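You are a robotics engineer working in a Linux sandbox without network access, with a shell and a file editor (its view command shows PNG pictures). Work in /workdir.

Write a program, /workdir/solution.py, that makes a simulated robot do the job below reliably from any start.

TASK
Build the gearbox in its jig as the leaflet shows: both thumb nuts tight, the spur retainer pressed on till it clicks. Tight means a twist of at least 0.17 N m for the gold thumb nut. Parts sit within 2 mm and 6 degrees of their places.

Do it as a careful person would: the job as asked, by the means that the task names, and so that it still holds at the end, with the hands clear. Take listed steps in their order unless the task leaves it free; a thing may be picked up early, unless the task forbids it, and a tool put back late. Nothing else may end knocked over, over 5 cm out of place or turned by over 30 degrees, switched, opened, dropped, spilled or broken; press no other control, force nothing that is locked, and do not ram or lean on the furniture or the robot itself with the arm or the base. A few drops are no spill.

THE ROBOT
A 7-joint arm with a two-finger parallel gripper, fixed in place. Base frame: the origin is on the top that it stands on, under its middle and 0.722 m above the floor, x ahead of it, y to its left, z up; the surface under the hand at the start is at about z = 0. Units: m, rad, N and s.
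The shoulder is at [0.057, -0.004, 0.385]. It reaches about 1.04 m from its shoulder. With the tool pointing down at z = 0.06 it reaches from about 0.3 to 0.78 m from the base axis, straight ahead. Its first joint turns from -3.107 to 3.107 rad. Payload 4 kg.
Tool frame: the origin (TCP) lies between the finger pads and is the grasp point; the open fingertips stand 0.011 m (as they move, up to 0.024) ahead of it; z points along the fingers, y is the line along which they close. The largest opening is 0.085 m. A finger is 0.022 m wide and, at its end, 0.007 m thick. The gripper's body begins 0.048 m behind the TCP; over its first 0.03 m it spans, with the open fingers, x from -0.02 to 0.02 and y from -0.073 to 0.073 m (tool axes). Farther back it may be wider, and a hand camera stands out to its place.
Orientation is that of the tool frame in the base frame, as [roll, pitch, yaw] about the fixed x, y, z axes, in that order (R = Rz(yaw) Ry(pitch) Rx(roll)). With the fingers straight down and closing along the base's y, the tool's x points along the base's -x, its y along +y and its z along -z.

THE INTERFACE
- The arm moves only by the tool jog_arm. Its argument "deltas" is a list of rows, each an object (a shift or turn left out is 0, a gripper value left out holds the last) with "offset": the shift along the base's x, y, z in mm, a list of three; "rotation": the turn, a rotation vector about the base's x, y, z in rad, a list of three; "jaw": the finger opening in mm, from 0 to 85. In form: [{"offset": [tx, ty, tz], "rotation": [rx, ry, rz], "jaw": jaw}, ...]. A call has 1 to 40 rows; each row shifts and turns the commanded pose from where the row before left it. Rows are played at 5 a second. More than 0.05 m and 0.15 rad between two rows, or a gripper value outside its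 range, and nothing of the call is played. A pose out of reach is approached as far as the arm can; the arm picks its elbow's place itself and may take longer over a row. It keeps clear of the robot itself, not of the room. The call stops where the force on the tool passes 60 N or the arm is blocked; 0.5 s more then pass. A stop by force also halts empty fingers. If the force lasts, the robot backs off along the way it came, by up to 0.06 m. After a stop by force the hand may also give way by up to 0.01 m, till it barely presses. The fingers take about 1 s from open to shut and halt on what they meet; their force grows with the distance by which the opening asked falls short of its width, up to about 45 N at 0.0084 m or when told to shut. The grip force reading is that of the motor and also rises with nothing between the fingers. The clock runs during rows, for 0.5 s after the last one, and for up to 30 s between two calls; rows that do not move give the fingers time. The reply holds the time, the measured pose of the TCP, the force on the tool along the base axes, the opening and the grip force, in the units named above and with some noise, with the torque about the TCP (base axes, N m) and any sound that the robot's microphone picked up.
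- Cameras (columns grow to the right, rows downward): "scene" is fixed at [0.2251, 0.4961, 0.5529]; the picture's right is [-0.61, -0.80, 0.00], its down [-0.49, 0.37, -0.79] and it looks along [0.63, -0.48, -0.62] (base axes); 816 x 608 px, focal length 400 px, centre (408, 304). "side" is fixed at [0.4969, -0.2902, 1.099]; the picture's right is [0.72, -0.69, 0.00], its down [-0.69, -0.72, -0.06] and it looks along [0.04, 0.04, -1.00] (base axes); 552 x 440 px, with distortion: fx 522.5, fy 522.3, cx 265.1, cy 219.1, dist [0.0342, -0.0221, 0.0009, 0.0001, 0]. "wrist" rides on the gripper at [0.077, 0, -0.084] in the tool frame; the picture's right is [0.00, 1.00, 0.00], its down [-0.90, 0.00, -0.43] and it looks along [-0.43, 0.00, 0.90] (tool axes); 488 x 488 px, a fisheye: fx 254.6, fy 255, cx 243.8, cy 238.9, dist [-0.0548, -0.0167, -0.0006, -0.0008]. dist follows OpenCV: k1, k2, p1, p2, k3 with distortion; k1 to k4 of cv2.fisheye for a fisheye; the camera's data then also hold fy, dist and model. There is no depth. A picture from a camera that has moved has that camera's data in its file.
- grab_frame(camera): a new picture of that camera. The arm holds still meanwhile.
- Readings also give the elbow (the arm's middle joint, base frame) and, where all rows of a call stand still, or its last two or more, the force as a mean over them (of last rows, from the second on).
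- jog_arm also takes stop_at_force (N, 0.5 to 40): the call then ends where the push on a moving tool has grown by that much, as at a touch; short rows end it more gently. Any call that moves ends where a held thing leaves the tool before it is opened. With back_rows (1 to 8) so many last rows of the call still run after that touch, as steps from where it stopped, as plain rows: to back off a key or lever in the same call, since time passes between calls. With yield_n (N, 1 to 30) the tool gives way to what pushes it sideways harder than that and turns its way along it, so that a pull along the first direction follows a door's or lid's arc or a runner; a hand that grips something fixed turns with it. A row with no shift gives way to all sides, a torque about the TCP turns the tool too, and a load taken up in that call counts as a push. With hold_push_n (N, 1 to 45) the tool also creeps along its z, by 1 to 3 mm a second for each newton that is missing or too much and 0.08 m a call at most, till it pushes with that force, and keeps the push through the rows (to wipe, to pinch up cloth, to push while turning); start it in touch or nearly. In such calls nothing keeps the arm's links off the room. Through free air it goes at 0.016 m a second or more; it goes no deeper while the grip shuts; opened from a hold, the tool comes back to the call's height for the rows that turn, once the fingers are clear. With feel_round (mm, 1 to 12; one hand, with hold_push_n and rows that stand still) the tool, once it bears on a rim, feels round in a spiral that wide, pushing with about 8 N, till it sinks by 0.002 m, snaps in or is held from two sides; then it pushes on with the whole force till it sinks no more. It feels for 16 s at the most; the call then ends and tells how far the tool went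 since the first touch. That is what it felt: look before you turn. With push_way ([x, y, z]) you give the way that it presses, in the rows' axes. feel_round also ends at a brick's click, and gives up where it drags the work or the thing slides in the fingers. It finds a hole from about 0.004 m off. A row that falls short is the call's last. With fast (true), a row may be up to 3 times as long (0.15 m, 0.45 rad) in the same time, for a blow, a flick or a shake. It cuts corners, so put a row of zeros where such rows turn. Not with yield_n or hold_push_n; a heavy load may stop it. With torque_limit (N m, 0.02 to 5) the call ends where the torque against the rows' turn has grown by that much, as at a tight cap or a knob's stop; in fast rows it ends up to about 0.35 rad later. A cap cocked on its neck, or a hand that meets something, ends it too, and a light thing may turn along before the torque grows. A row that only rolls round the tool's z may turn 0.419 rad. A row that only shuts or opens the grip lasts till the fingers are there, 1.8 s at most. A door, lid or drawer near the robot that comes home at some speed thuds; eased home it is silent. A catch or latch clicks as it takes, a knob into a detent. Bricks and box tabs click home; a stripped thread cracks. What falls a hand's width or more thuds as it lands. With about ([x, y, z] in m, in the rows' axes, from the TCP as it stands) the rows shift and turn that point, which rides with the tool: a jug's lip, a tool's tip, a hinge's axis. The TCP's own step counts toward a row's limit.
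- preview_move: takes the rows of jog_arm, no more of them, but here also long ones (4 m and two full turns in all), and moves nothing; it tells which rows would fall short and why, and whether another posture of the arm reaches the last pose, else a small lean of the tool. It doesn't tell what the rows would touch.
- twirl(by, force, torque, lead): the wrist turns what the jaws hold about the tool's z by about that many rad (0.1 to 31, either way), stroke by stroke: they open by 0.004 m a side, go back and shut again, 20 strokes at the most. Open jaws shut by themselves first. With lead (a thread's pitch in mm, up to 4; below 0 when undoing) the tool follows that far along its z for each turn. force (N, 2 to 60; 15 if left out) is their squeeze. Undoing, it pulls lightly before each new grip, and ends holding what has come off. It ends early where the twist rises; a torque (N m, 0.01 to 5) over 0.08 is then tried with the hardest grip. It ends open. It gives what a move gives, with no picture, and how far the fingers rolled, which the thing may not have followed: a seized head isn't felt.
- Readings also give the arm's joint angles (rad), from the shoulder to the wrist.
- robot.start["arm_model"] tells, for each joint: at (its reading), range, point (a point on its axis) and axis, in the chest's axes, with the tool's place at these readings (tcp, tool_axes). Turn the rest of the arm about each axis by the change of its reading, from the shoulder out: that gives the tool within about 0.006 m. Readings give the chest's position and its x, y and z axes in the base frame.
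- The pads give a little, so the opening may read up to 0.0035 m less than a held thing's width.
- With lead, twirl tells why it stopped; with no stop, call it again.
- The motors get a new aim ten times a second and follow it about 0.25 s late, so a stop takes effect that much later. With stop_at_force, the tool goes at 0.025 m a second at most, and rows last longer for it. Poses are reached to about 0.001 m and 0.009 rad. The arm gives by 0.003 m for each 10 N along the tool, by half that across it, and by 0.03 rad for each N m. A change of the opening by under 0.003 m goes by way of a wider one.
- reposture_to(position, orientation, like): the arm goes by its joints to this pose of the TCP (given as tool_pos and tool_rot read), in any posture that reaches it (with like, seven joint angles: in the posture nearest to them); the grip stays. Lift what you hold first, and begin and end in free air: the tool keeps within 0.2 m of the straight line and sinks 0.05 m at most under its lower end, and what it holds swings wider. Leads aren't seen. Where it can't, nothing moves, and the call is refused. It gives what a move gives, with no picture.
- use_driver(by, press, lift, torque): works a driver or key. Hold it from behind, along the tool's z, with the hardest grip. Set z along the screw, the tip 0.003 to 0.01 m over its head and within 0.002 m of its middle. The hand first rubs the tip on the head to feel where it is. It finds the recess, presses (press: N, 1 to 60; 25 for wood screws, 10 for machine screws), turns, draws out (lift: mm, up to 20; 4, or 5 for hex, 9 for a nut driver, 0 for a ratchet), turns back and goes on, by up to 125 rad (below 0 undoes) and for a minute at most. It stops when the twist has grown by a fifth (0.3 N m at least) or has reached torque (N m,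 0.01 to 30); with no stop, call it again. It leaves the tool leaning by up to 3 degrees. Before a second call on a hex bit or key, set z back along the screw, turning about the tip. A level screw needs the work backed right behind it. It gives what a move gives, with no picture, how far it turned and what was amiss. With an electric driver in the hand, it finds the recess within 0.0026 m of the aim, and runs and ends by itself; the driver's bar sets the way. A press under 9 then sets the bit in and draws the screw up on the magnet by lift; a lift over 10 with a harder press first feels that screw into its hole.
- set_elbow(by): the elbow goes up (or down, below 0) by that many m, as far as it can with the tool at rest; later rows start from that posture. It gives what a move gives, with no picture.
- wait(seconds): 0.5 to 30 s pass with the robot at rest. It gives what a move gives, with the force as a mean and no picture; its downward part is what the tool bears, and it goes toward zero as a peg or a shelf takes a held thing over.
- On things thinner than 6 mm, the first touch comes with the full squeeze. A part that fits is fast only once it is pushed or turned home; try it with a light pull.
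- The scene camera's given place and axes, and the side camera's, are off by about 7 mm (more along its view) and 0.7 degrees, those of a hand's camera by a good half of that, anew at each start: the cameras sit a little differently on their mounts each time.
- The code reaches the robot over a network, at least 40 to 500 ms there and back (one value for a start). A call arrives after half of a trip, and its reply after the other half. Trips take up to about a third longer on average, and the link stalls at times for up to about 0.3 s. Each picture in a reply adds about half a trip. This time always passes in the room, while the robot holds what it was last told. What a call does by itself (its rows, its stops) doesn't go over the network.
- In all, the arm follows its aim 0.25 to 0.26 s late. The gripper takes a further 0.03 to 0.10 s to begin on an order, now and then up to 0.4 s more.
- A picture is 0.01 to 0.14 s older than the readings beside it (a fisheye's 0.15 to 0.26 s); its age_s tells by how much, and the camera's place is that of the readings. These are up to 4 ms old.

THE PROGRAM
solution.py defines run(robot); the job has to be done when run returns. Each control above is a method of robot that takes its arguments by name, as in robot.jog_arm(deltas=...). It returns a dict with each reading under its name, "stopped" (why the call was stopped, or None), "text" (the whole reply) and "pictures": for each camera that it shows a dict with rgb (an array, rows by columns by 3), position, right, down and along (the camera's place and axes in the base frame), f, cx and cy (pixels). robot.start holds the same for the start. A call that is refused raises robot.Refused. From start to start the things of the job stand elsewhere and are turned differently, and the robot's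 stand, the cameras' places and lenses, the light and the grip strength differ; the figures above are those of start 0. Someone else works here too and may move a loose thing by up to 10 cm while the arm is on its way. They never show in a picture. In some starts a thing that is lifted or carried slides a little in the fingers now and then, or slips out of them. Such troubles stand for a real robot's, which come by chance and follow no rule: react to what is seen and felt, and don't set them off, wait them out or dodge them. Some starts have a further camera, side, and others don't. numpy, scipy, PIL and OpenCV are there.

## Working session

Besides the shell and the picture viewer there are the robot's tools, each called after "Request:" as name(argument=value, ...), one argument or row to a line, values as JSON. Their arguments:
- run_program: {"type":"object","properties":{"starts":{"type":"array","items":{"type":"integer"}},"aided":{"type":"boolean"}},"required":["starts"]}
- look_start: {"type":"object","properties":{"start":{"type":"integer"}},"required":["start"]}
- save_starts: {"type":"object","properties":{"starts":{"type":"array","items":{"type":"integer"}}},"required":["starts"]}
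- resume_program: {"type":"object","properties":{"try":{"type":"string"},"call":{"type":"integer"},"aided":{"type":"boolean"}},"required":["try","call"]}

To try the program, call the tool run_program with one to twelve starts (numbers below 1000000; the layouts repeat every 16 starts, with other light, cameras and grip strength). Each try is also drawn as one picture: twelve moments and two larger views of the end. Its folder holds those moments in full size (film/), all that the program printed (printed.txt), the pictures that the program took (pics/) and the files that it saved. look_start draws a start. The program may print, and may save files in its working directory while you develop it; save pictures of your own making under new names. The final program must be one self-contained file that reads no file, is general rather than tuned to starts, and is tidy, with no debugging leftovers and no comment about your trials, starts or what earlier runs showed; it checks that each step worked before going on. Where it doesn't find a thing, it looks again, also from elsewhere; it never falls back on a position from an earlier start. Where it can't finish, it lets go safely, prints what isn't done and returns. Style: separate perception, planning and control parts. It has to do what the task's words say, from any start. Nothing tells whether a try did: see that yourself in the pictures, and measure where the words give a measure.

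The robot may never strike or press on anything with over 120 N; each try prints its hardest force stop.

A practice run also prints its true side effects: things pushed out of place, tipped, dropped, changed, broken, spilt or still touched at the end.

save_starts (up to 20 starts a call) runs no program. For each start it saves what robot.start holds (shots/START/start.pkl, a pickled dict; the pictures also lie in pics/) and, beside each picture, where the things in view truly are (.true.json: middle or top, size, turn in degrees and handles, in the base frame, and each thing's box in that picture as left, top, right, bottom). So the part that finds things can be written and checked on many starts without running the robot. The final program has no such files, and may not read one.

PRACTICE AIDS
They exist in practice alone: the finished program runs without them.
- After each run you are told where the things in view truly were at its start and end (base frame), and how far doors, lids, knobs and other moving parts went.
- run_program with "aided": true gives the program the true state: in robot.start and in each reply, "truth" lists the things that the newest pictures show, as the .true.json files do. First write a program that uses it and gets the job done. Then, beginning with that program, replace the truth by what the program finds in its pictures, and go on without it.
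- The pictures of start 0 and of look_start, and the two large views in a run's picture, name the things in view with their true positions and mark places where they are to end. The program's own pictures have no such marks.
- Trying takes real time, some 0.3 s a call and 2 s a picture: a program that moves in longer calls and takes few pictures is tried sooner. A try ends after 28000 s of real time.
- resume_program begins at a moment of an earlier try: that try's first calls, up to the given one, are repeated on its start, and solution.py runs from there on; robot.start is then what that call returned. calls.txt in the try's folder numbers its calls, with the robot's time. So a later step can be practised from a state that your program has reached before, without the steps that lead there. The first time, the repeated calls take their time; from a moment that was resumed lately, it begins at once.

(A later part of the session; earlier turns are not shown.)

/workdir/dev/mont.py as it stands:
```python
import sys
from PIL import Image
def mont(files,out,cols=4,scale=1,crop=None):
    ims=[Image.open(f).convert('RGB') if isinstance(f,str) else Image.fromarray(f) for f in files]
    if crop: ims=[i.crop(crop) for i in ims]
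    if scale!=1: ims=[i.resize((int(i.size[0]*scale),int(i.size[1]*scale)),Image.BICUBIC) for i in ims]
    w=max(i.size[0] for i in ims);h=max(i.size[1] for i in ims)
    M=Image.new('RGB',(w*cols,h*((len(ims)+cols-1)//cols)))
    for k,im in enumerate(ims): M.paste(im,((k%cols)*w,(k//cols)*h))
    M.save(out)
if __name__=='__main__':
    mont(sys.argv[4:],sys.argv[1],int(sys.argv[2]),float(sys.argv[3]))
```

```bash
cd /workdir && cat src/g_survey.py src/m_plan.py src/p_arm.py
```

```text
# ======================================================================================
# Perception: finding things on the table
# ======================================================================================


def stereo_points(first, second):
    """Points of the room that can be matched between two pictures a small sideways step apart."""
    strength = abs(np.gradient(blur(first.shade, 1.0), axis=1)) * cv2.erode(first.clear, np.ones((15, 15)))
    row, column = np.nonzero((strength == ndimage.maximum_filter(strength, 5)) & (strength > 0.025))
    pixels = np.c_[column, row][::len(row) // 1500 + 1]
    rays, nearness = first.camera.rays(pixels) @ first.pose.R.T, np.linspace(1 / 3000, 1 / 90, 140)
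    window = np.stack(np.meshgrid(np.arange(-6, 7, 1.5), np.arange(-4, 5, 2)), -1).reshape(-1, 2)

    def patches(view, centres):
        values = sample(view.layer(""), centres[:, None] + window)
        return unit(values - values.mean(1, keepdims=True))

    wanted = patches(first, pixels)
    likes = np.stack([(wanted * patches(second, second.project(first.pose.p + rays / near))).sum(1)
                      for near in nearness], 1)
    best = np.clip(likes.argmax(1), 1, len(nearness) - 2)
    before, peak, after = (likes[np.arange(len(best)), best + step] for step in (-1, 0, 1))
    rival = np.where(abs(np.arange(len(nearness)) - best[:, None]) > 4, likes, -1).max(1)
    exact = best + 0.5 * (after - before) / (2 * peak - before - after + 1e-9)
    points = first.pose.p + rays / np.interp(exact, np.arange(len(nearness)), nearness)[:, None]
    return points[(peak > 0.88) & (1 - rival > 2.5 * (1 - peak) + 0.02) & second.sees(points)]


def find_sheet(points):
    """The largest steep flat sheet among points, as a cloud from the table up, or None."""
    if len(points) < 30:
        return None
    a, b, c = points[np.random.default_rng(0).integers(len(points), size=(3, 1500))]
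    normals = unit(np.cross(b - a, c - a))
    votes = (abs(points @ normals.T - (a * normals).sum(1)) < 6) & (abs(abs(normals[:, 2]) - 0.45) < 0.3)
    best = votes.sum(0).argmax()
    members, across = points[votes[:, best]], unit(np.cross(UP, normals[best]))
    members = members[np.argsort(members @ across)]
    members = max(np.split(members, np.flatnonzero(np.diff(members @ across) > 70) + 1), key=len)
    if len(members) < 30 or np.ptp(members[:, 2]) < 70:
        return None
    normal = np.linalg.svd(members - members.mean(0), full_matrices=False)[2][-1]
    across = unit(np.cross(UP, normal))
    sheet = Pose(members.mean(0) + 8 * UP, np.c_[across, np.cross(normal, across), normal])
    ends = np.sort(sheet.local(members)[:, 0])[[1, -2]] + [-20, 20]
    slope = (np.array([0, CEILING]) - sheet.p[2]) / sheet.R[2, 1]
    grid = np.stack(np.meshgrid(np.linspace(*ends, 40), np.linspace(*slope, 36)), -1).reshape(-1, 2)
    return sheet(at_height(grid, 0))


def find_obstacles(pairs):
    """A cloud on the leaflets and on whatever else stands taller than the parts."""
    def tall(points):
        return points[(points[:, 2] > 72) & (points[:, 2] < CEILING) & (norm(points - SHOULDER) < 1250)
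                      & (distances(points, ROBOT_STAND) > 50)]

    groups, clouds = [tall(stereo_points(*pair)) for pair in pairs], []
    while (sheet := find_sheet(joined(groups))) is not None:
        clouds.append(sheet)
        groups = [points[distances(points, sheet) > 50] for points in groups]
    seen_twice = joined(a[distances(a, b) < 20] for a, b in itertools.permutations(groups, 2))
    for top in np.unique(np.round(seen_twice / 12) * 12, axis=0):
        clouds.append(cylinder_points(12, 0, top[2] + 18, 12) + at_height(top, 0))
    return joined(clouds)


def table_pixels(view, obstacles):
    """1 where a view shows neither the hand nor an obstacle, fading toward them."""
    mask = np.uint8(np.pad(view.clear[1:-1, 1:-1], 1))
    for pixel, distance in zip(view.project(obstacles).astype(int).tolist(), norm(obstacles - view.pose.p)):
        cv2.circle(mask, pixel, int(8 * view.camera.focal[0] / distance) + 1, 0, -1)
    return ramp(cv2.distanceTransform(mask, cv2.DIST_L2, 3), 1, 25)


class Mosaic(Chart):
    """The table from above, blended from several views."""

    LEVEL = 10.0

    def __init__(self, views, obstacles, centre, half):
        super().__init__(centre, half, 2.0)
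        total, weights = 0.0, 1e-9
        for view in views:
            pixels = self.pixels(view, self.LEVEL)
            weight = sample(table_pixels(view, joined([obstacles, ROBOT_STAND])), pixels)
            weight *= (300 / norm(at_height(self.xy, 0) - view.pose.p)) ** 3
            shade = sample(view.shade, pixels)
            layers = np.dstack([sample(view.balanced, pixels) - 1, self.slopes(view, self.LEVEL),
                                shade - blur(shade, 12 / self.cell)])
            total, weights = total + np.float32(layers * weight[..., None]), weights + np.float32(weight)
        tint, self.edges, self.detail = np.split(total / weights[..., None], [3, 5], -1)
        self.image = tint + 1

    def blobs(self, colour, radius):
        """For each cell, how much it is the middle of a patch of that colour and size."""
        layer = likeness(self.image, colour)
        return blur(layer, 0.7 * radius / self.cell) - blur(layer, 1.6 * radius / self.cell) - 0.01

    @cached_property
    def specks(self):
        """For each cell, how much it is the middle of a small dark spot."""
        (yy, xy), (_, xx) = map(np.gradient, np.gradient(blur(self.detail, 3.5 / self.cell)))
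        return ((xx + yy) / 2 - 0.7 * np.hypot((xx - yy) / 2, xy)) / self.cell ** 2 - 0.0004

    def candidates(self, kind, vacant, count):
        """Rough poses where a part of this kind might be, the likeliest first."""
        if kind.is_round:
            score = self.blobs(kind.colour, kind.radius) if kind.colour else self.specks
            return self.peaks(score * vacant, count=count, apart=max(kind.radius, 10))
        edges = self.edges
        if kind.colour:
            edges = -np.stack(np.gradient(blur(likeness(self.image, kind.colour), 3 / self.cell))[::-1], -1)
        score, yaws = self.match(edges * ndimage.minimum_filter(vacant, 5)[..., None], OUTLINE,
                                 np.radians(np.arange(0, 360, 5)))
        return self.peaks(score * vacant, yaws, count=min(count, 4), apart=40)


def find_rack(mosaic, jig):
    """A cloud for the low plate with three bosses that stands near the jig, if there is one."""
    score, yaws = mosaic.match(mosaic.edges, RACK_PLATE, np.radians(np.arange(0, 180, 3)))
    score *= polygon_distance(jig.local(at_height(mosaic.xy, 0)), JIG_PLATE) > 20
    bosses = [cylinder_points(13, 0, 16, 4) + x * X for x in RACK_BOSSES]
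    return joined(rack(joined([prism_points(RACK_PLATE, 0, RACK_HEIGHT, 4.5), *bosses]))
                  for rack in mosaic.peaks(score - 0.25, yaws))


class Bench:
    """All that is known about the table."""

    def __init__(self, kinds):
        self.jig = None
        self.fixtures = self.obstacles = self.known_table = joined([])
        self.parts = [Part(kind) for kind in kinds]
        self.built = []
        self.shunned = []       # tool poses that did not work out

    def others(self, part=None):
        return [other for other in self.parts if other is not part and other.pose is not None]

    def neighbours(self, part, place):
        return [other for other in self.others(part) if norm(other.middle - place) < other.kind.radius + 70]

    def cloud(self, without=None):
        return joined([self.fixtures, self.obstacles, *(other.cloud for other in self.others(without))])

    def levels_under(self, part, place):
        """Heights at which the part may have come to rest near a place."""
        cloud = self.cloud(part)
        gaps = norm((cloud - place)[:, :2])
        tops = [cloud[gaps < reach, 2].max(initial=0) for reach in (4, part.kind.radius)]
        return sorted({0, *np.round(tops), *[JIG_HEIGHT] * bool(max(tops) > JIG_HEIGHT)})

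    def has_room_for(self, fit, part):
        """Whether a fit of the part keeps out of the other things."""
        core = fit.cloud + 0.25 * (fit.middle - fit.cloud)
        return (np.mean(distances(core, self.cloud(part)) < 3.5) < 0.3
                and all(np.mean(other.hides(core, fit.middle + 1000 * UP)) < 0.5 for other in self.others(part)))

    def sightings(self, part, mosaic, views):
        """Fits of the part at the places of a mosaic that suggest it, the most convincing first."""
        kind = part.kind
        taken = joined([self.obstacles, *(other.cloud for other in self.others(part)
                                          if other not in self.built or not part.disturbed)])
        if not kind.colour and not part.disturbed:
            taken = joined([taken, self.fixtures])
        vacant = cv2.morphologyEx(mosaic.marks(taken), cv2.MORPH_CLOSE, np.ones((5, 5))) == 0
        company, found = joined([self.fixtures, *(other.cloud for other in self.others(part))])[::20], []
        for pose in mosaic.candidates(kind, vacant, 8 if kind.colour else 40):
            witnesses = nearest_views(views, pose.p, 3)
            if not witnesses:
                continue
            levels = self.levels_under(part, pose.p) if part.disturbed else [0]
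            fit = best_of(fit_level(Part(kind, pose.shifted(z * UP)), witnesses, 8 + kind.radius / 8) for z in levels)
            if kind.is_round and 0.15 < fit.score < 0.35 and (kind.colour or part.disturbed):
                fit = best_of([fit, fit_tipped(kind, pose.p, witnesses, 10)])
            if self.has_room_for(fit, part):
                remoteness = ramp(distances(fit.middle, company), 90, 250)
                found.append(Part(kind, fit.pose, prominence(fit, witnesses) - 0.2 * remoteness))
        return sorted((fit for fit in found if fit.score > 0.12), key=lambda fit: -fit.score)


# ======================================================================================
# Planning: postures, clearances, routes and viewpoints
# ======================================================================================


def posture(tool):
    """Joint angles that reach a tool pose with the elbow straight up, or None."""
    wrist = tool.p - HAND * tool.axis - SHOULDER
    span = norm(wrist)
    bend = (span ** 2 - UPPER_ARM ** 2 - FOREARM ** 2) / (2 * UPPER_ARM * FOREARM)
    if not np.cos(2.49) < bend < np.cos(0.14):
        return None
    base, elbow = bearing_of(wrist), np.arccos(bend)
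    shoulder = np.arccos(wrist[2] / span) - np.arctan2(FOREARM * np.sin(elbow), UPPER_ARM + FOREARM * bend)
    rest = rot(-(shoulder + elbow) * Y) @ rot(-base * UP) @ tool.R
    swing = np.arctan(rest[1, 2] / (rest[0, 2] + 1e-12)) if abs(rest[1, 2]) > 0.02 else 0.0
    rest = rot(-swing * UP) @ rest
    pitch = np.arctan2(rest[0, 2], rest[2, 2])
    roll = wrap(np.pi - bearing_of((rot(-pitch * Y) @ rest)[:, 0]))
    joints = np.array([base, shoulder, 0, elbow, -swing, pitch, roll])
    return joints if abs(base) < 2.3 and abs(shoulder) < 2.1 and abs(pitch) < 1.9 and abs(roll) < 2.85 else None


def strain(joints):
    """How awkward a posture is: near a joint's end, stretched, or with the wrist's axes in line."""
    return (ramp(abs(joints[6]), 2.2, 2.85) + ramp(joints[3], 0.55, 0.1) + ramp(joints[3], 2.38, 2.5)
            + 2 * ramp(abs(joints[4]), 0.5, 1.3) * ramp(abs(joints[5]), 0.6, 0.2))


class Linkage:
    """Forward kinematics from the robot's own arm model."""

    def __init__(self, start):
        model, chest = start["arm_model"], np.array(start["chest position"])
        self.at, self.axes = np.array(model["at"]), np.array(model["axis"])
        self.points = (np.array(model["point"]) + chest) * 1000
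        self.tool = Pose((np.array(model["tcp"]) + chest) * 1000, np.array(model["tool_axes"]).T)

    def place(self, joints):
        """The tool's pose and the elbow's position."""
        moved = Pose()
        for index, (turn, point) in enumerate(zip(rot(self.axes * (joints - self.at)[:, None]), self.points)):
            moved = moved @ Pose(point - turn @ point, turn)
            if index == 3:
                elbow = moved(point)
        return moved @ self.tool, elbow


def box_gaps(points, boxes):
    """For each box, the distance to the nearest of the points."""
    if not len(points):
        return np.full(len(boxes), np.inf)
    outside = np.maximum(boxes[:, :1] - points, points - boxes[:, 1:])
    return np.sqrt((np.maximum(outside, 0) ** 2).sum(-1).min(1))


def lowest(tool, boxes):
    """For each box, the height of its lowest corner."""
    return tool.p[2] + (boxes * tool.R[2]).min(1).sum(1)


class Space:
    """What the hand must keep clear of: all below a floor, and a cloud of points on the things."""

    def __init__(self, clouds=(), floor=0.0):
        self.floor = floor
        self.points = np.concatenate([ROBOT_STAND, *clouds]).astype(np.float32)
        self.tall = self.points[len(ROBOT_STAND):][self.points[len(ROBOT_STAND):, 2] > 80]

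    def gaps(self, tool, boxes, within=30.0):
        """Each box's distance from the things, counted up to `within`."""
        points = tool.local(self.points)
        near = ((points > boxes.min((0, 1)) - within) & (points < boxes.max((0, 1)) + within)).all(1)
        return np.minimum(box_gaps(points[near].astype(np.float32), boxes.astype(np.float32)), within)

    def room(self, tool, boxes):
        """The hand's distance from the things and the floor."""
        return min(self.gaps(tool, boxes).min(), lowest(tool, boxes).min() - self.floor)

    def forearm_room(self, tool, elbow):
        wrist = tool.p - HAND * tool.axis
        way = unit(elbow - wrist)
        along = np.clip((self.tall - wrist) @ way, 0, FOREARM)
        return norm(self.tall - wrist - along[:, None] * way).min(initial=np.inf) - 55


def stopovers(tool):
    """Poses higher up or nearer the robot by way of which a pose may be left or reached."""
    out = at_height(tool.p - SHOULDER, 0)
    heading = bearing_of(np.cross(UP, tool.R[:, 1]))
    poses = [tool.shifted(rise * UP) for rise in (30, 70, 130, 220)]
    for reach, z in ((min(norm(out), 600), 170), (400, 330)):
        poses.append(Pose(at_height(SHOULDER + unit(out) * max(reach, 330), z), attitude(heading)))
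    return [pose for pose in poses if posture(pose) is not None]


def plan_route(linkage, space, joints, start, goal, boxes, margin=14.0):
    """The shortest clear chain of joint moves to the goal, as poses, or None."""
    margins = [min(margin, space.room(end, boxes) - 3) for end in (start, goal)]
    poses = [start, goal] + stopovers(start) + stopovers(goal)
    angles = [joints] + [posture(pose) for pose in poses[1:]]
    known = {}

    def is_clear(a, b):
        if (a, b) not in known:
            need = min([margins[end] for end in (a, b) if end < 2], default=margin)
            sweep = abs(angles[b] - angles[a]) @ [800, 600, 300, 500, 200, 300, 100]
            places = map(linkage.place, np.linspace(angles[a], angles[b], int(sweep / 30) + 3)[1:-1])
            known[a, b] = all(space.room(tool, boxes) >= max(need, 1.0) and space.forearm_room(tool, elbow) > 10
                              for tool, elbow in places)
        return known[a, b]

    def length(chain):
        return sum(norm(poses[a].p - poses[b].p) + 60 * abs(angles[a] - angles[b]).max() + 40
                   for a, b in zip(chain, chain[1:]))

    chains = [(0, *via, 1) for count in (0, 1, 2) for via in itertools.combinations(range(2, len(poses)), count)]
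    for chain in sorted(chains, key=length):
        if all(is_clear(a, b) for a, b in zip(chain, chain[1:])):
            return [poses[index] for index in chain[1:]]
    return None


def plan_view(space, target, distance, joints, side=None, slant=0.0):
    """A clear tool pose whose camera sees the target from above, or slanting from the bearing `side`."""
    wish = UP if side is None else np.cos(slant) * UP + np.sin(slant) * rot(side * UP) @ X
    outward = bearing_of(target - SHOULDER)
    options = []
    for turn, lean in itertools.product(np.radians(np.arange(-150, 151, 30)), np.radians(np.arange(-45, 76, 15))):
        axes = attitude(outward + turn, lean)
        for off, stretch in itertools.product(np.radians([-32, -20, -8, 4, 16]), (1.0, 1.25, 1.6)):
            ray = axes @ [np.sin(off), 0, np.cos(off)]
            cost = (4 * norm(ray + wish) + 0.7 * abs(lean) + abs(off + 0.25) + 3 * (stretch - 1)
                    + 0.25 * abs(turn - joints[6]))
            options.append((cost, Pose(target - ray * distance * stretch - axes @ NOMINAL_MOUNT.p, axes)))
    return cheapest(options, lambda tool: view_penalty(space, tool))


def view_penalty(space, tool):
    joints = posture(tool)
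    if joints is None or space.room(tool, hand_boxes(OPEN)) < 15:
        return None
    return strain(joints)


def cheapest(options, penalty):
    """The best of (cost, option) once `penalty(option)` is added; None as a penalty rules an option out."""
    best, least = None, np.inf
    for cost, option in sorted(options, key=lambda entry: entry[0]):
        if cost >= least:
            break
        extra = penalty(option)
        if extra is not None and cost + extra < least:
            best, least = option, cost + extra
    return best


# ======================================================================================
# Control: the arm
# ======================================================================================


class Trouble(Exception):
    """A step did not work out."""


class Dropped(Trouble):
    """The part is no longer between the fingers."""


class Arm:
    """Moves the robot and keeps its latest readings."""

    def __init__(self, robot):
        self.robot = robot
        self.linkage = Linkage(robot.start)
        self.camera = Camera(robot.start["pictures"]["wrist"])
        self.read(robot.start)
        self.aim = self.tool

    def read(self, reply):
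        self.reply = reply
        self.tool = Pose(np.array(reply["tool_pos"]) * 1000, Rotation.from_euler("xyz", reply["tool_rot"]).as_matrix())
        self.joints = np.array(reply["joint angles"])
        self.force = np.array(reply.get("mean force", reply["force"]))
        self.opening = reply["opening"] * 1000

    def call(self, control, aim=None, **arguments):
        """Runs a control of the robot that is meant to leave the commanded pose at `aim`."""
        try:
            self.read(getattr(self.robot, control)(**arguments))
        except self.robot.Refused as refusal:
            raise Trouble(f"{control} was refused: {refusal}") from None
        cut_short = self.reply["stopped"] or "out of reach" in self.reply["text"]
        self.aim = self.tool if aim is None or cut_short else aim

    def line(self, goal, step=20.0, rest=0, **options):
        """A straight move in rows of `step`, with `rest` still rows at its end."""
        shift, turn = goal.p - self.aim.p, rotvec(goal.R @ self.aim.R.T)
        count = int(np.clip(np.ceil(max(norm(shift) / step, norm(turn) / 0.1)), 1, 40 - rest))
        rows = [{"offset": (shift / count).tolist(), "rotation": (turn / count).tolist()}] * count
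        self.call("jog_arm", goal, deltas=rows + [{}] * rest, **options)

    def shift(self, offset, **options):
        self.line(self.aim.shifted(offset), **options)

    def jaw(self, opening):
        self.call("jog_arm", self.aim, deltas=[{"jaw": float(np.clip(opening, 0, OPEN))}, {}])

    def swing(self, goal):
        """A move by the joints that ends with the elbow up."""
        self.call("reposture_to", goal, position=(goal.p / 1000).tolist(), like=posture(goal).tolist(),
                  orientation=Rotation.from_matrix(goal.R).as_euler("xyz").tolist())

    def travel(self, goal, space, load=()):
        boxes = np.array([*hand_boxes(self.opening), *load])
        route = plan_route(self.linkage, space, self.joints, self.tool, goal, boxes)
        if route is None:
            raise Trouble("no clear way for the arm")
        for pose in route:
            self.swing(pose)

    def look(self):
        self.call("wait", self.aim, seconds=0.5)
        rgb = self.robot.grab_frame(camera="wrist")["pictures"]["wrist"]["rgb"]
        return View(self.camera, np.ascontiguousarray(rgb), self.tool, self.opening)
```

```bash
cd /workdir && cat dev/build.sh dev/collect.py dev/data.py && cat tmp/t10.py && cat dev/exp_full.py
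```

```text
#!/bin/bash
# usage: build.sh [extra files appended]
cd /workdir; cat src/[a-y]_*.py > dev/sol.py; cat dev/sol.py "$@" > solution.py; python3 -c "import ast;ast.parse(open('solution.py').read())"
import pickle, time
np.set_printoptions(precision=2,suppress=True,linewidth=200)
def truth_cloud(t):
    c=np.array(t['centre'])*1000; s=np.array(t['size'])*1000; P=level_pose(c[0],c[1],0,np.radians(t['yaw']))
    if 'leaflet' in t['name']:
        a,b=np.meshgrid(np.linspace(-1,1,40),np.linspace(-1,1,50))
        return P(np.c_[a.ravel()*s[0]/2,b.ravel()*s[1]/2,np.minimum(1,1.6*(1-abs(b.ravel())))*s[2]])
    return P(prism_points(rectangle(s[0],s[1]),0,t['foot_top_z'][1]*1000,8))
def run(robot):
    arm=Arm(robot); log=[]; T={}
    def note(L):
        for t in L or []:
            if 'centre' in t: T[(t['name'],tuple(np.round(t['centre'],2)))]=t
    note(robot.start.get('truth'))
    def look(tag):
        r=robot.grab_frame(camera='wrist'); note(r.get('truth'))
        v=View(arm.camera,np.ascontiguousarray(r['pictures']['wrist']['rgb']),arm.tool,arm.opening)
        log.append(dict(rgb=v.rgb,tag=tag,p=arm.tool.p,R=arm.tool.R,opening=arm.opening,truth=r.get('truth'),t=arm.reply['t'])); return v
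    info=dict(pic={k:v for k,v in robot.start['pictures']['wrist'].items()})
    w0=time.time()
    try:
        high=Space(floor=280)
        share,px,jig=spot_jig(look('first'))
        arm.line(Pose(at_height(arm.aim.p,330),arm.aim.R),step=30)
        az0=bearing_of(arm.tool.p-SHOULDER)
        for az in sorted(np.radians([-80,-48,-16,16,48,80]),key=lambda a:abs(a-az0)):
            if share>.55: break
            arm.swing(Pose(at_height(SHOULDER+rot(az*UP)@X*400,330),attitude(az,.2)))
            share,px,jig=spot_jig(look('sweep'))
        print('jig',share,jig.p,np.degrees(jig.yaw))
        out=bearing_of(jig.p-SHOULDER); traces=[]
        R=attitude(out); arm.swing(Pose(at_height(jig.p-55*R[:,0],320),R))
        for turn,h,side in ((-1.6,180,60),(-1.6,85,0),(0,85,-30),(0,180,-60),(1.6,85,30),(1.6,180,0)):
            R=attitude(out+turn); goal=Pose(jig.p+h*UP+R@[-55,side,0],R)
            if posture(goal) is None: print('skip',turn,h); continue
            arm.swing(goal); v=look('cal'); sh,px,j=spot_jig(v,jig); print('%.2f'%sh,end=' ')
            if sh>.4: traces.append((v,px))
        mount,jig,err=calibrate(arm.camera,traces,jig); arm.camera.remount(mount)
        print('cal',mount.p-NOMINAL_MOUNT.p,rotvec(NOMINAL_MOUNT.R.T@mount.R)*1000,jig.p,np.degrees(jig.yaw),err)
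        info.update(mount=(mount.p,mount.R),jig=(jig.p,jig.R))
        arm.line(Pose(at_height(arm.aim.p,320),arm.aim.R),step=30)
        for x,y in ((0,110),(270,110),(270,-130),(0,-130),(-270,-130),(-270,110)):
            goal=plan_view(high,jig([x,y,-12]),400,arm.joints)
            if goal is None: print('no view',x,y); continue
            try: arm.travel(goal,high); look('survey')
            except Trouble as e: print(e,goal.p); continue
            arm.shift(arm.aim.R[:,1]*40,rest=1); look('pair')
        print('t',arm.reply['t'],'wall',time.time()-w0)
        space=Space([truth_cloud(t) for t in T.values()]+[jig(prism_points(JIG_PLATE,-12,8,8))])
        names=[k.name for k in (CASE,COVER,BLUE_BEARING,RED_BEARING,PIN,IDLER,DIFF,SHAFT,NUT,SLIPPER,SPUR,RETAINER)]
        todo=[t for t in T.values() if t['name'] in names]
        while todo:
            t=min(todo,key=lambda t:norm(np.array(t['centre'])*1000-arm.tool.p)); todo.remove(t); c=np.array(t['centre'])*1000
            goal=plan_view(space,c,190 if 'gearbox' in t['name'] else 150,arm.joints)
            if goal is None: print('no view',t['name']); continue
            try: arm.travel(goal,space)
            except Trouble as e: print(e,t['name'],goal.p,posture(goal)); continue
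            v=look('near '+t['name']); log[-1]['thing']=t
            if any(w in t['name'] for w in ('pin','shaft','diff')):
                goal=plan_view(space,c,150,arm.joints,bearing_of(SHOULDER-c)+.9,.6)
                try: arm.travel(goal,space); look('slant '+t['name']); log[-1]['thing']=t
                except Trouble as e: print(e,t['name'],goal.p,posture(goal))
        print('t',arm.reply['t'],'wall',time.time()-w0)
    finally:
        info['truth']=list(T.values()); pickle.dump((info,log),open('shots.pkl','wb'))
import sys,pickle,time,glob; sys.path.insert(0,'/workdir/dev')
from sol import *
from mont import mont
np.set_printoptions(precision=2,suppress=True,linewidth=200)
def load(path):
    info,log=pickle.load(open(path+'/shots.pkl','rb')); cam=Camera(info['pic']); cam.remount(Pose(*info['mount']))
    V=[]
    for l in log:
        v=View(cam,l['rgb'],Pose(l['p'],l['R']),l['opening']); v.tag=l['tag']; v.rec=l; V.append(v)
    return info,Pose(*info['jig']),V
def crop(v,P,half,scale):
    u,w=v.project(np.array(P,float)); im=cv2.getRectSubPix(v.rgb,(2*half+1,2*half+1),(float(round(u)),float(round(w))))
    return cv2.resize(im,None,fx=scale,fy=scale,interpolation=cv2.INTER_CUBIC)
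RUNS=['runs/010_start0']+[f'runs/011_start{s}' for s in (1,2,3,5,6,7,9,10,11,13,14)]
KINDS={k.name:k for k in (CASE,COVER,BLUE_BEARING,RED_BEARING,PIN,IDLER,DIFF,SHAFT,NUT,SLIPPER,SPUR,RETAINER)}
def overlay(v,parts,half,size,centre=None):
    c=v.project(parts[0].pose(parts[0].kind.height/2*UP) if centre is None else centre).round(); sc=size/(2*half+1)
    im=cv2.resize(cv2.getRectSubPix(v.rgb,(2*half+1,2*half+1),tuple(map(float,c))),(size,size),interpolation=cv2.INTER_CUBIC)
    for p in parts:
        for cue,pts,_,_ in contours(p.kind,p.pose.local(v.pose.p)):
            if not len(pts): continue
            pts=p.pose(pts); pts=pts[~p.hides(pts,v.pose.p)]
            for q in (v.project(pts)-c+half+.5)*sc-.5: cv2.circle(im,tuple(int(round(a*8)) for a in q),8,(0,255,0) if cue=='edge' else (255,0,255),-1,cv2.LINE_AA,3)
    return im
import sys; sys.path.insert(0,'dev')
from data import *
for r in RUNS:
    info,jig,V=load(r); t0=time.time()
    pairs=[(v,V[i+1]) for i,v in enumerate(V) if v.tag=='survey']; S=[v for v in V if v.tag in('survey','cal')]
    B=Bench((COVER,SPUR,SLIPPER,BLUE_BEARING,BLUE_BEARING,RED_BEARING,RED_BEARING,RETAINER,NUT,NUT,DIFF,SHAFT,CASE,IDLER,PIN))
    B.obstacles=find_obstacles(pairs); M=Mosaic(S,B.obstacles,jig.p,500); B.fixtures=joined([find_rack(M,jig),jig(prism_points(JIG_PLATE,-12,0,4))]); o=[]
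    for part in B.parts:
        kind=part.kind; T=[np.array(t['centre'])*1000 for t in info['truth'] if t['name']==kind.name]
        F=B.sightings(part,M,S)
        if F: part.pose=F[0].pose
        o.append(kind.name.split()[-2][:3]+kind.name.split()[-1][:2]+' '+' '.join('%d%s%s'%(f.score*100,'t' if f.pose.tilt>.01 else '','' if min(norm((f.pose(kind.height/2*UP)-c)[:2]) for c in T)<12 else 'x') for f in F[:2]))
    print(r[-2:],'|'.join(o),'%.0fs'%(time.time()-t0))
import numpy as np, pickle
from scipy.spatial.transform import Rotation
np.set_printoptions(precision=3,suppress=True,linewidth=200)
UP=np.array([0,0,1.])
def wrap(a): return (a+np.pi)%(2*np.pi)-np.pi
def rot(v): return Rotation.from_rotvec(v).as_matrix()
def rotvec(R): return Rotation.from_matrix(R).as_rotvec()
def attitude(heading,lean=0.): return rot([0,0,heading])@np.diag([1.,-1,-1])@rot([0,lean,0])
class Kin:
    def __init__(s,start):
        m=start['arm_model']; o=np.array(start['chest position'])*1000
        s.at=np.array(m['at']); s.lim=np.array(m['range']); s.pt=np.array(m['point'])*1000+o; s.ax=np.array(m['axis']); s.tcp=np.array(m['tcp'])*1000+o; s.R=np.array(m['tool_axes']).T
    def fk(s,q):
        R=np.eye(3); t=np.zeros(3); P=[];A=[]
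        for r,p,a in zip(rot(s.ax*(q-s.at)[:,None]),s.pt,s.ax):
            P.append(R@p+t); A.append(R@a); t=t+R@(p-r@p); R=R@r
        return R@s.tcp+t,R@s.R,np.array(P),np.array(A)
    def ik(s,p,R):
        w=p-310*R[:,2]-[60,0,385]; az=np.arctan2(w[1],w[0]); d=np.linalg.norm(w); a,b=421,314.5
        c=(d*d-a*a-b*b)/(2*a*b)
        if abs(c)>1: return None
        q4=np.arccos(c); q2=np.arccos(w[2]/d)-np.arctan2(b*np.sin(q4),a+b*c)
        M=(rot([0,0,az])@rot([0,q2+q4,0])).T@R
        q5=np.arctan(M[1,2]/(M[0,2]+1e-12)); M2=rot([0,0,-q5])@M; q6=np.arctan2(M2[0,2],M2[2,2]); M3=rot([0,-q6,0])@M2
        return np.array([az,q2,0,q4,-q5,q6,-wrap(np.arctan2(M3[1,0],M3[0,0])-np.pi)])
class Arm:
    def __init__(s,robot):
        s.r=robot; s.log=[]; s.kin=Kin(robot.start); s.take(robot.start); s.sync()
    def sync(s): s.p,s.R=s.mp,s.mR
    def take(s,r):
        s.last=r
        s.mp=np.array(r['tool_pos'])*1000; s.mR=Rotation.from_euler('xyz',r['tool_rot']).as_matrix(); s.q=np.array(r['joint angles'])
        s.F=np.array(r.get('mean force',r['force']))
        std=('t:','tool_','force:','torque:','opening','grip_f','joint','elbow','chest','mean force')
        s.extra=[l for l in r['text'].split('\n') if not l.startswith(std) and 'changed by as much' not in l]
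        if s.extra: print('  >>',r['t'],s.extra)
        return r
    def show(s,tag='',ref=0):
        r=s.last
        print(tag,'t',r['t'],'p',np.round(s.mp-ref,1),'e',np.round(s.mp-s.p,1),np.round(rotvec(s.mR@s.R.T)*1000),'F',s.F.round(1),'T',r['torque'],'open %.1f'%(r['opening']*1000),r['grip_force'])
    def line(s,p=None,R=None,step=30,rstep=.12,jaw=None,still=0,**kw):
        p=s.p if p is None else np.array(p,float); R=s.R if R is None else R
        w=rotvec(R@s.R.T); d=p-s.p
        n=int(max(1,np.ceil(np.linalg.norm(d)/step),np.ceil(np.linalg.norm(w)/rstep))); n=min(n,40-still)
        rows=[{'offset':(d/n).tolist(),'rotation':(w/n).tolist()} for _ in range(n)]+[{}]*still
        if jaw is not None: rows[0]['jaw']=jaw
        s.take(s.r.jog_arm(deltas=rows,**kw)); s.p,s.R=p,R
        if s.last['stopped'] or np.linalg.norm(s.mp-p)>20: s.sync()
        return s.last
    def travel(s,p,R):
        p=np.array(p,float); q=s.kin.ik(p,R)
        s.take(s.r.reposture_to(position=(p/1000).tolist(),orientation=Rotation.from_matrix(R).as_euler('xyz').tolist(),like=q.tolist())); s.p,s.R=p,R
        if abs(q-s.q).max()>.1: print('posture',q,s.q)
    def exact(s,p,R,tol=.15,n=4):
        for i in range(n):
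            e=np.array(p)-s.mp; w=rotvec(R@s.mR.T)
            if abs(e).max()<=tol and abs(w).max()<.003: break
            s.line(s.p+e,rot(w)@s.R,still=1)
        return i
    def jaw(s,mm,still=1): return s.take(s.r.jog_arm(deltas=[{'jaw':mm}]+[{}]*still))
    def wait(s,t=.5): return s.take(s.r.wait(seconds=t))
    def shot(s,tag,cam='wrist'):
        r=s.r.grab_frame(camera=cam); pic=dict(r['pictures'][cam]); pic.update(tag=tag,p=s.mp/1000,R=s.mR,q=s.q,truth=r.get('truth'),opening=s.last['opening'])
        s.log.append(pic); return pic
    def save(s): pickle.dump(s.log,open('shots.pkl','wb'))
def reach(w): return np.interp(w,[0,10,20,30,40,50,60,70,85],[24,24.4,24.2,23.5,22.4,20.8,18.9,16.2,10.9])
J=np.array([440.9,195.3,12])
def tr(a,name,near):
    L=[t for t in a.r.grab_frame(camera='side')['truth'] if name in t['name']]
    if not L: return None
    t=min(L,key=lambda t:np.linalg.norm(np.array(t['centre'][:2])*1000-near[:2]))
    return (np.array(t['centre'])*1000-J).round(1),t['yaw'],t['tilt'],np.array(t['foot_top_z'])*1000-12
def step(a,name,xy,w,tip,x,z,entry,hd=0,lean=0,hd2=0):
    print('=====',name)
    R=attitude(hd,lean); c=np.r_[xy,0]
    a.travel(c+[0,0,100]-attitude(hd)[:,0]*(40+lean*100),R); a.jaw(min(85,w+12)); a.shot('pre '+name)
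    g=c+UP*tip-R[:,2]*reach(w)+R[:,0]*(9 if lean else 0)+UP*2*np.sin(lean)
    a.line(g+UP*45); a.line(g,still=1); a.exact(g,R,.5,2); a.jaw(max(0,w-9),2); a.show('grip',g)
    off=a.mR.T@(c-a.mp); a.shot('grip '+name)
    a.line(g+UP*80,still=1); a.shot('lift '+name)
    R2=attitude(hd2,lean); t=J+[x,0,z]-R2@off
    a.travel(t+UP*(entry+25),R2); a.line(t+UP*(entry+3),still=1); a.exact(t+UP*(entry+3),R2,.4,3); a.show('above',t); a.shot('above '+name)
    a.line(a.p-UP*(entry+6),step=2,stop_at_force=5); a.show('touch',t)
    if a.mp[2]-t[2]>1.5 and 'nut' not in name and 'ret' not in name:
        a.take(a.r.jog_arm(deltas=[{}]*10,hold_push_n=12,feel_round=3,push_way=[0,0,-1])); a.sync(); a.show('felt',t)
        if a.mp[2]-t[2]>1:
            a.line(a.p-UP*(a.mp[2]-t[2]+4),step=2,stop_at_force=8); a.show('touch',t)
    if 'nut' in name:
        for k in range(3):
            r=a.take(a.r.twirl(by=20,force=20,torque=.25,lead=2)); a.sync(); a.show('twirl',t); print(tr(a,name,t))
            if 'twist' in ' '.join(a.extra): break
    if 'ret' in name:
        for k in range(12):
            a.line(a.p-UP*1.5,still=2); a.show('press',t)
            if a.F[2]>35 or a.extra: break
        a.line(a.mp)
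    a.jaw(w+8); a.line(a.p+UP*50); a.travel(J+[x,0,z+70]-attitude(hd2)[:,0]*40,attitude(hd2)); a.jaw(85); a.shot('post '+name); print(tr(a,name,t))
    a.line(a.p+UP*30)
def run(robot):
    a=Arm(robot)
    try:
        a.travel([400,200,300],attitude(-1))
        step(a,'case',[361+6,323],55,.8,6,0,8)
        for hd in (-1.57,-1):
            R=attitude(hd,-.5); a.travel(J+[0,0,40]-R[:,2]*50,R); a.shot('side')
        a.line(a.p+UP*30)
        step(a,'blue',[272,218],28,4.4,33,9,4)
        step(a,'red',[406,45],22,4.4,-34,9,4)
        step(a,'pin',[486,248],8,11,-7,9,8)
        step(a,'idler gear',[463,58],31,3,-7,17,14)
        step(a,'shaft',[753,124],8,35,-34,9,8)
        step(a,'diff',[675,33],12,27,33,9,8)
        R=attitude(-1.57,-.5); a.travel(J+[0,0,60]-R[:,2]*50,R); a.shot('side')
        a.line(a.p+UP*30)
        step(a,'cover',[159-8*.875,318+8*.485],55,8,8,9,62,hd=np.radians(151))
        step(a,'nut',[503,296],22,3,77,36,15,hd=-1.57)
        step(a,'nut',[624,225],22,3,-77,36,15)
        step(a,'blue',[239,94],28,3,33,36,15,hd=.5,lean=-.4,hd2=.5)
        step(a,'red',[336,-27],22,4.4,-34,36,35)
        step(a,'slipper',[773,407],38,1,-34,44,27,hd=.3,lean=.45)
        step(a,'yellow',[691,200],53,1.5,-34,52,19)
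        step(a,'retainer',[398,97],17,2,-34,60,11)
        R=attitude(-1.57,-.5); a.travel(J+[0,0,70]-R[:,2]*50,R); a.shot('side')
    finally: a.save()
```

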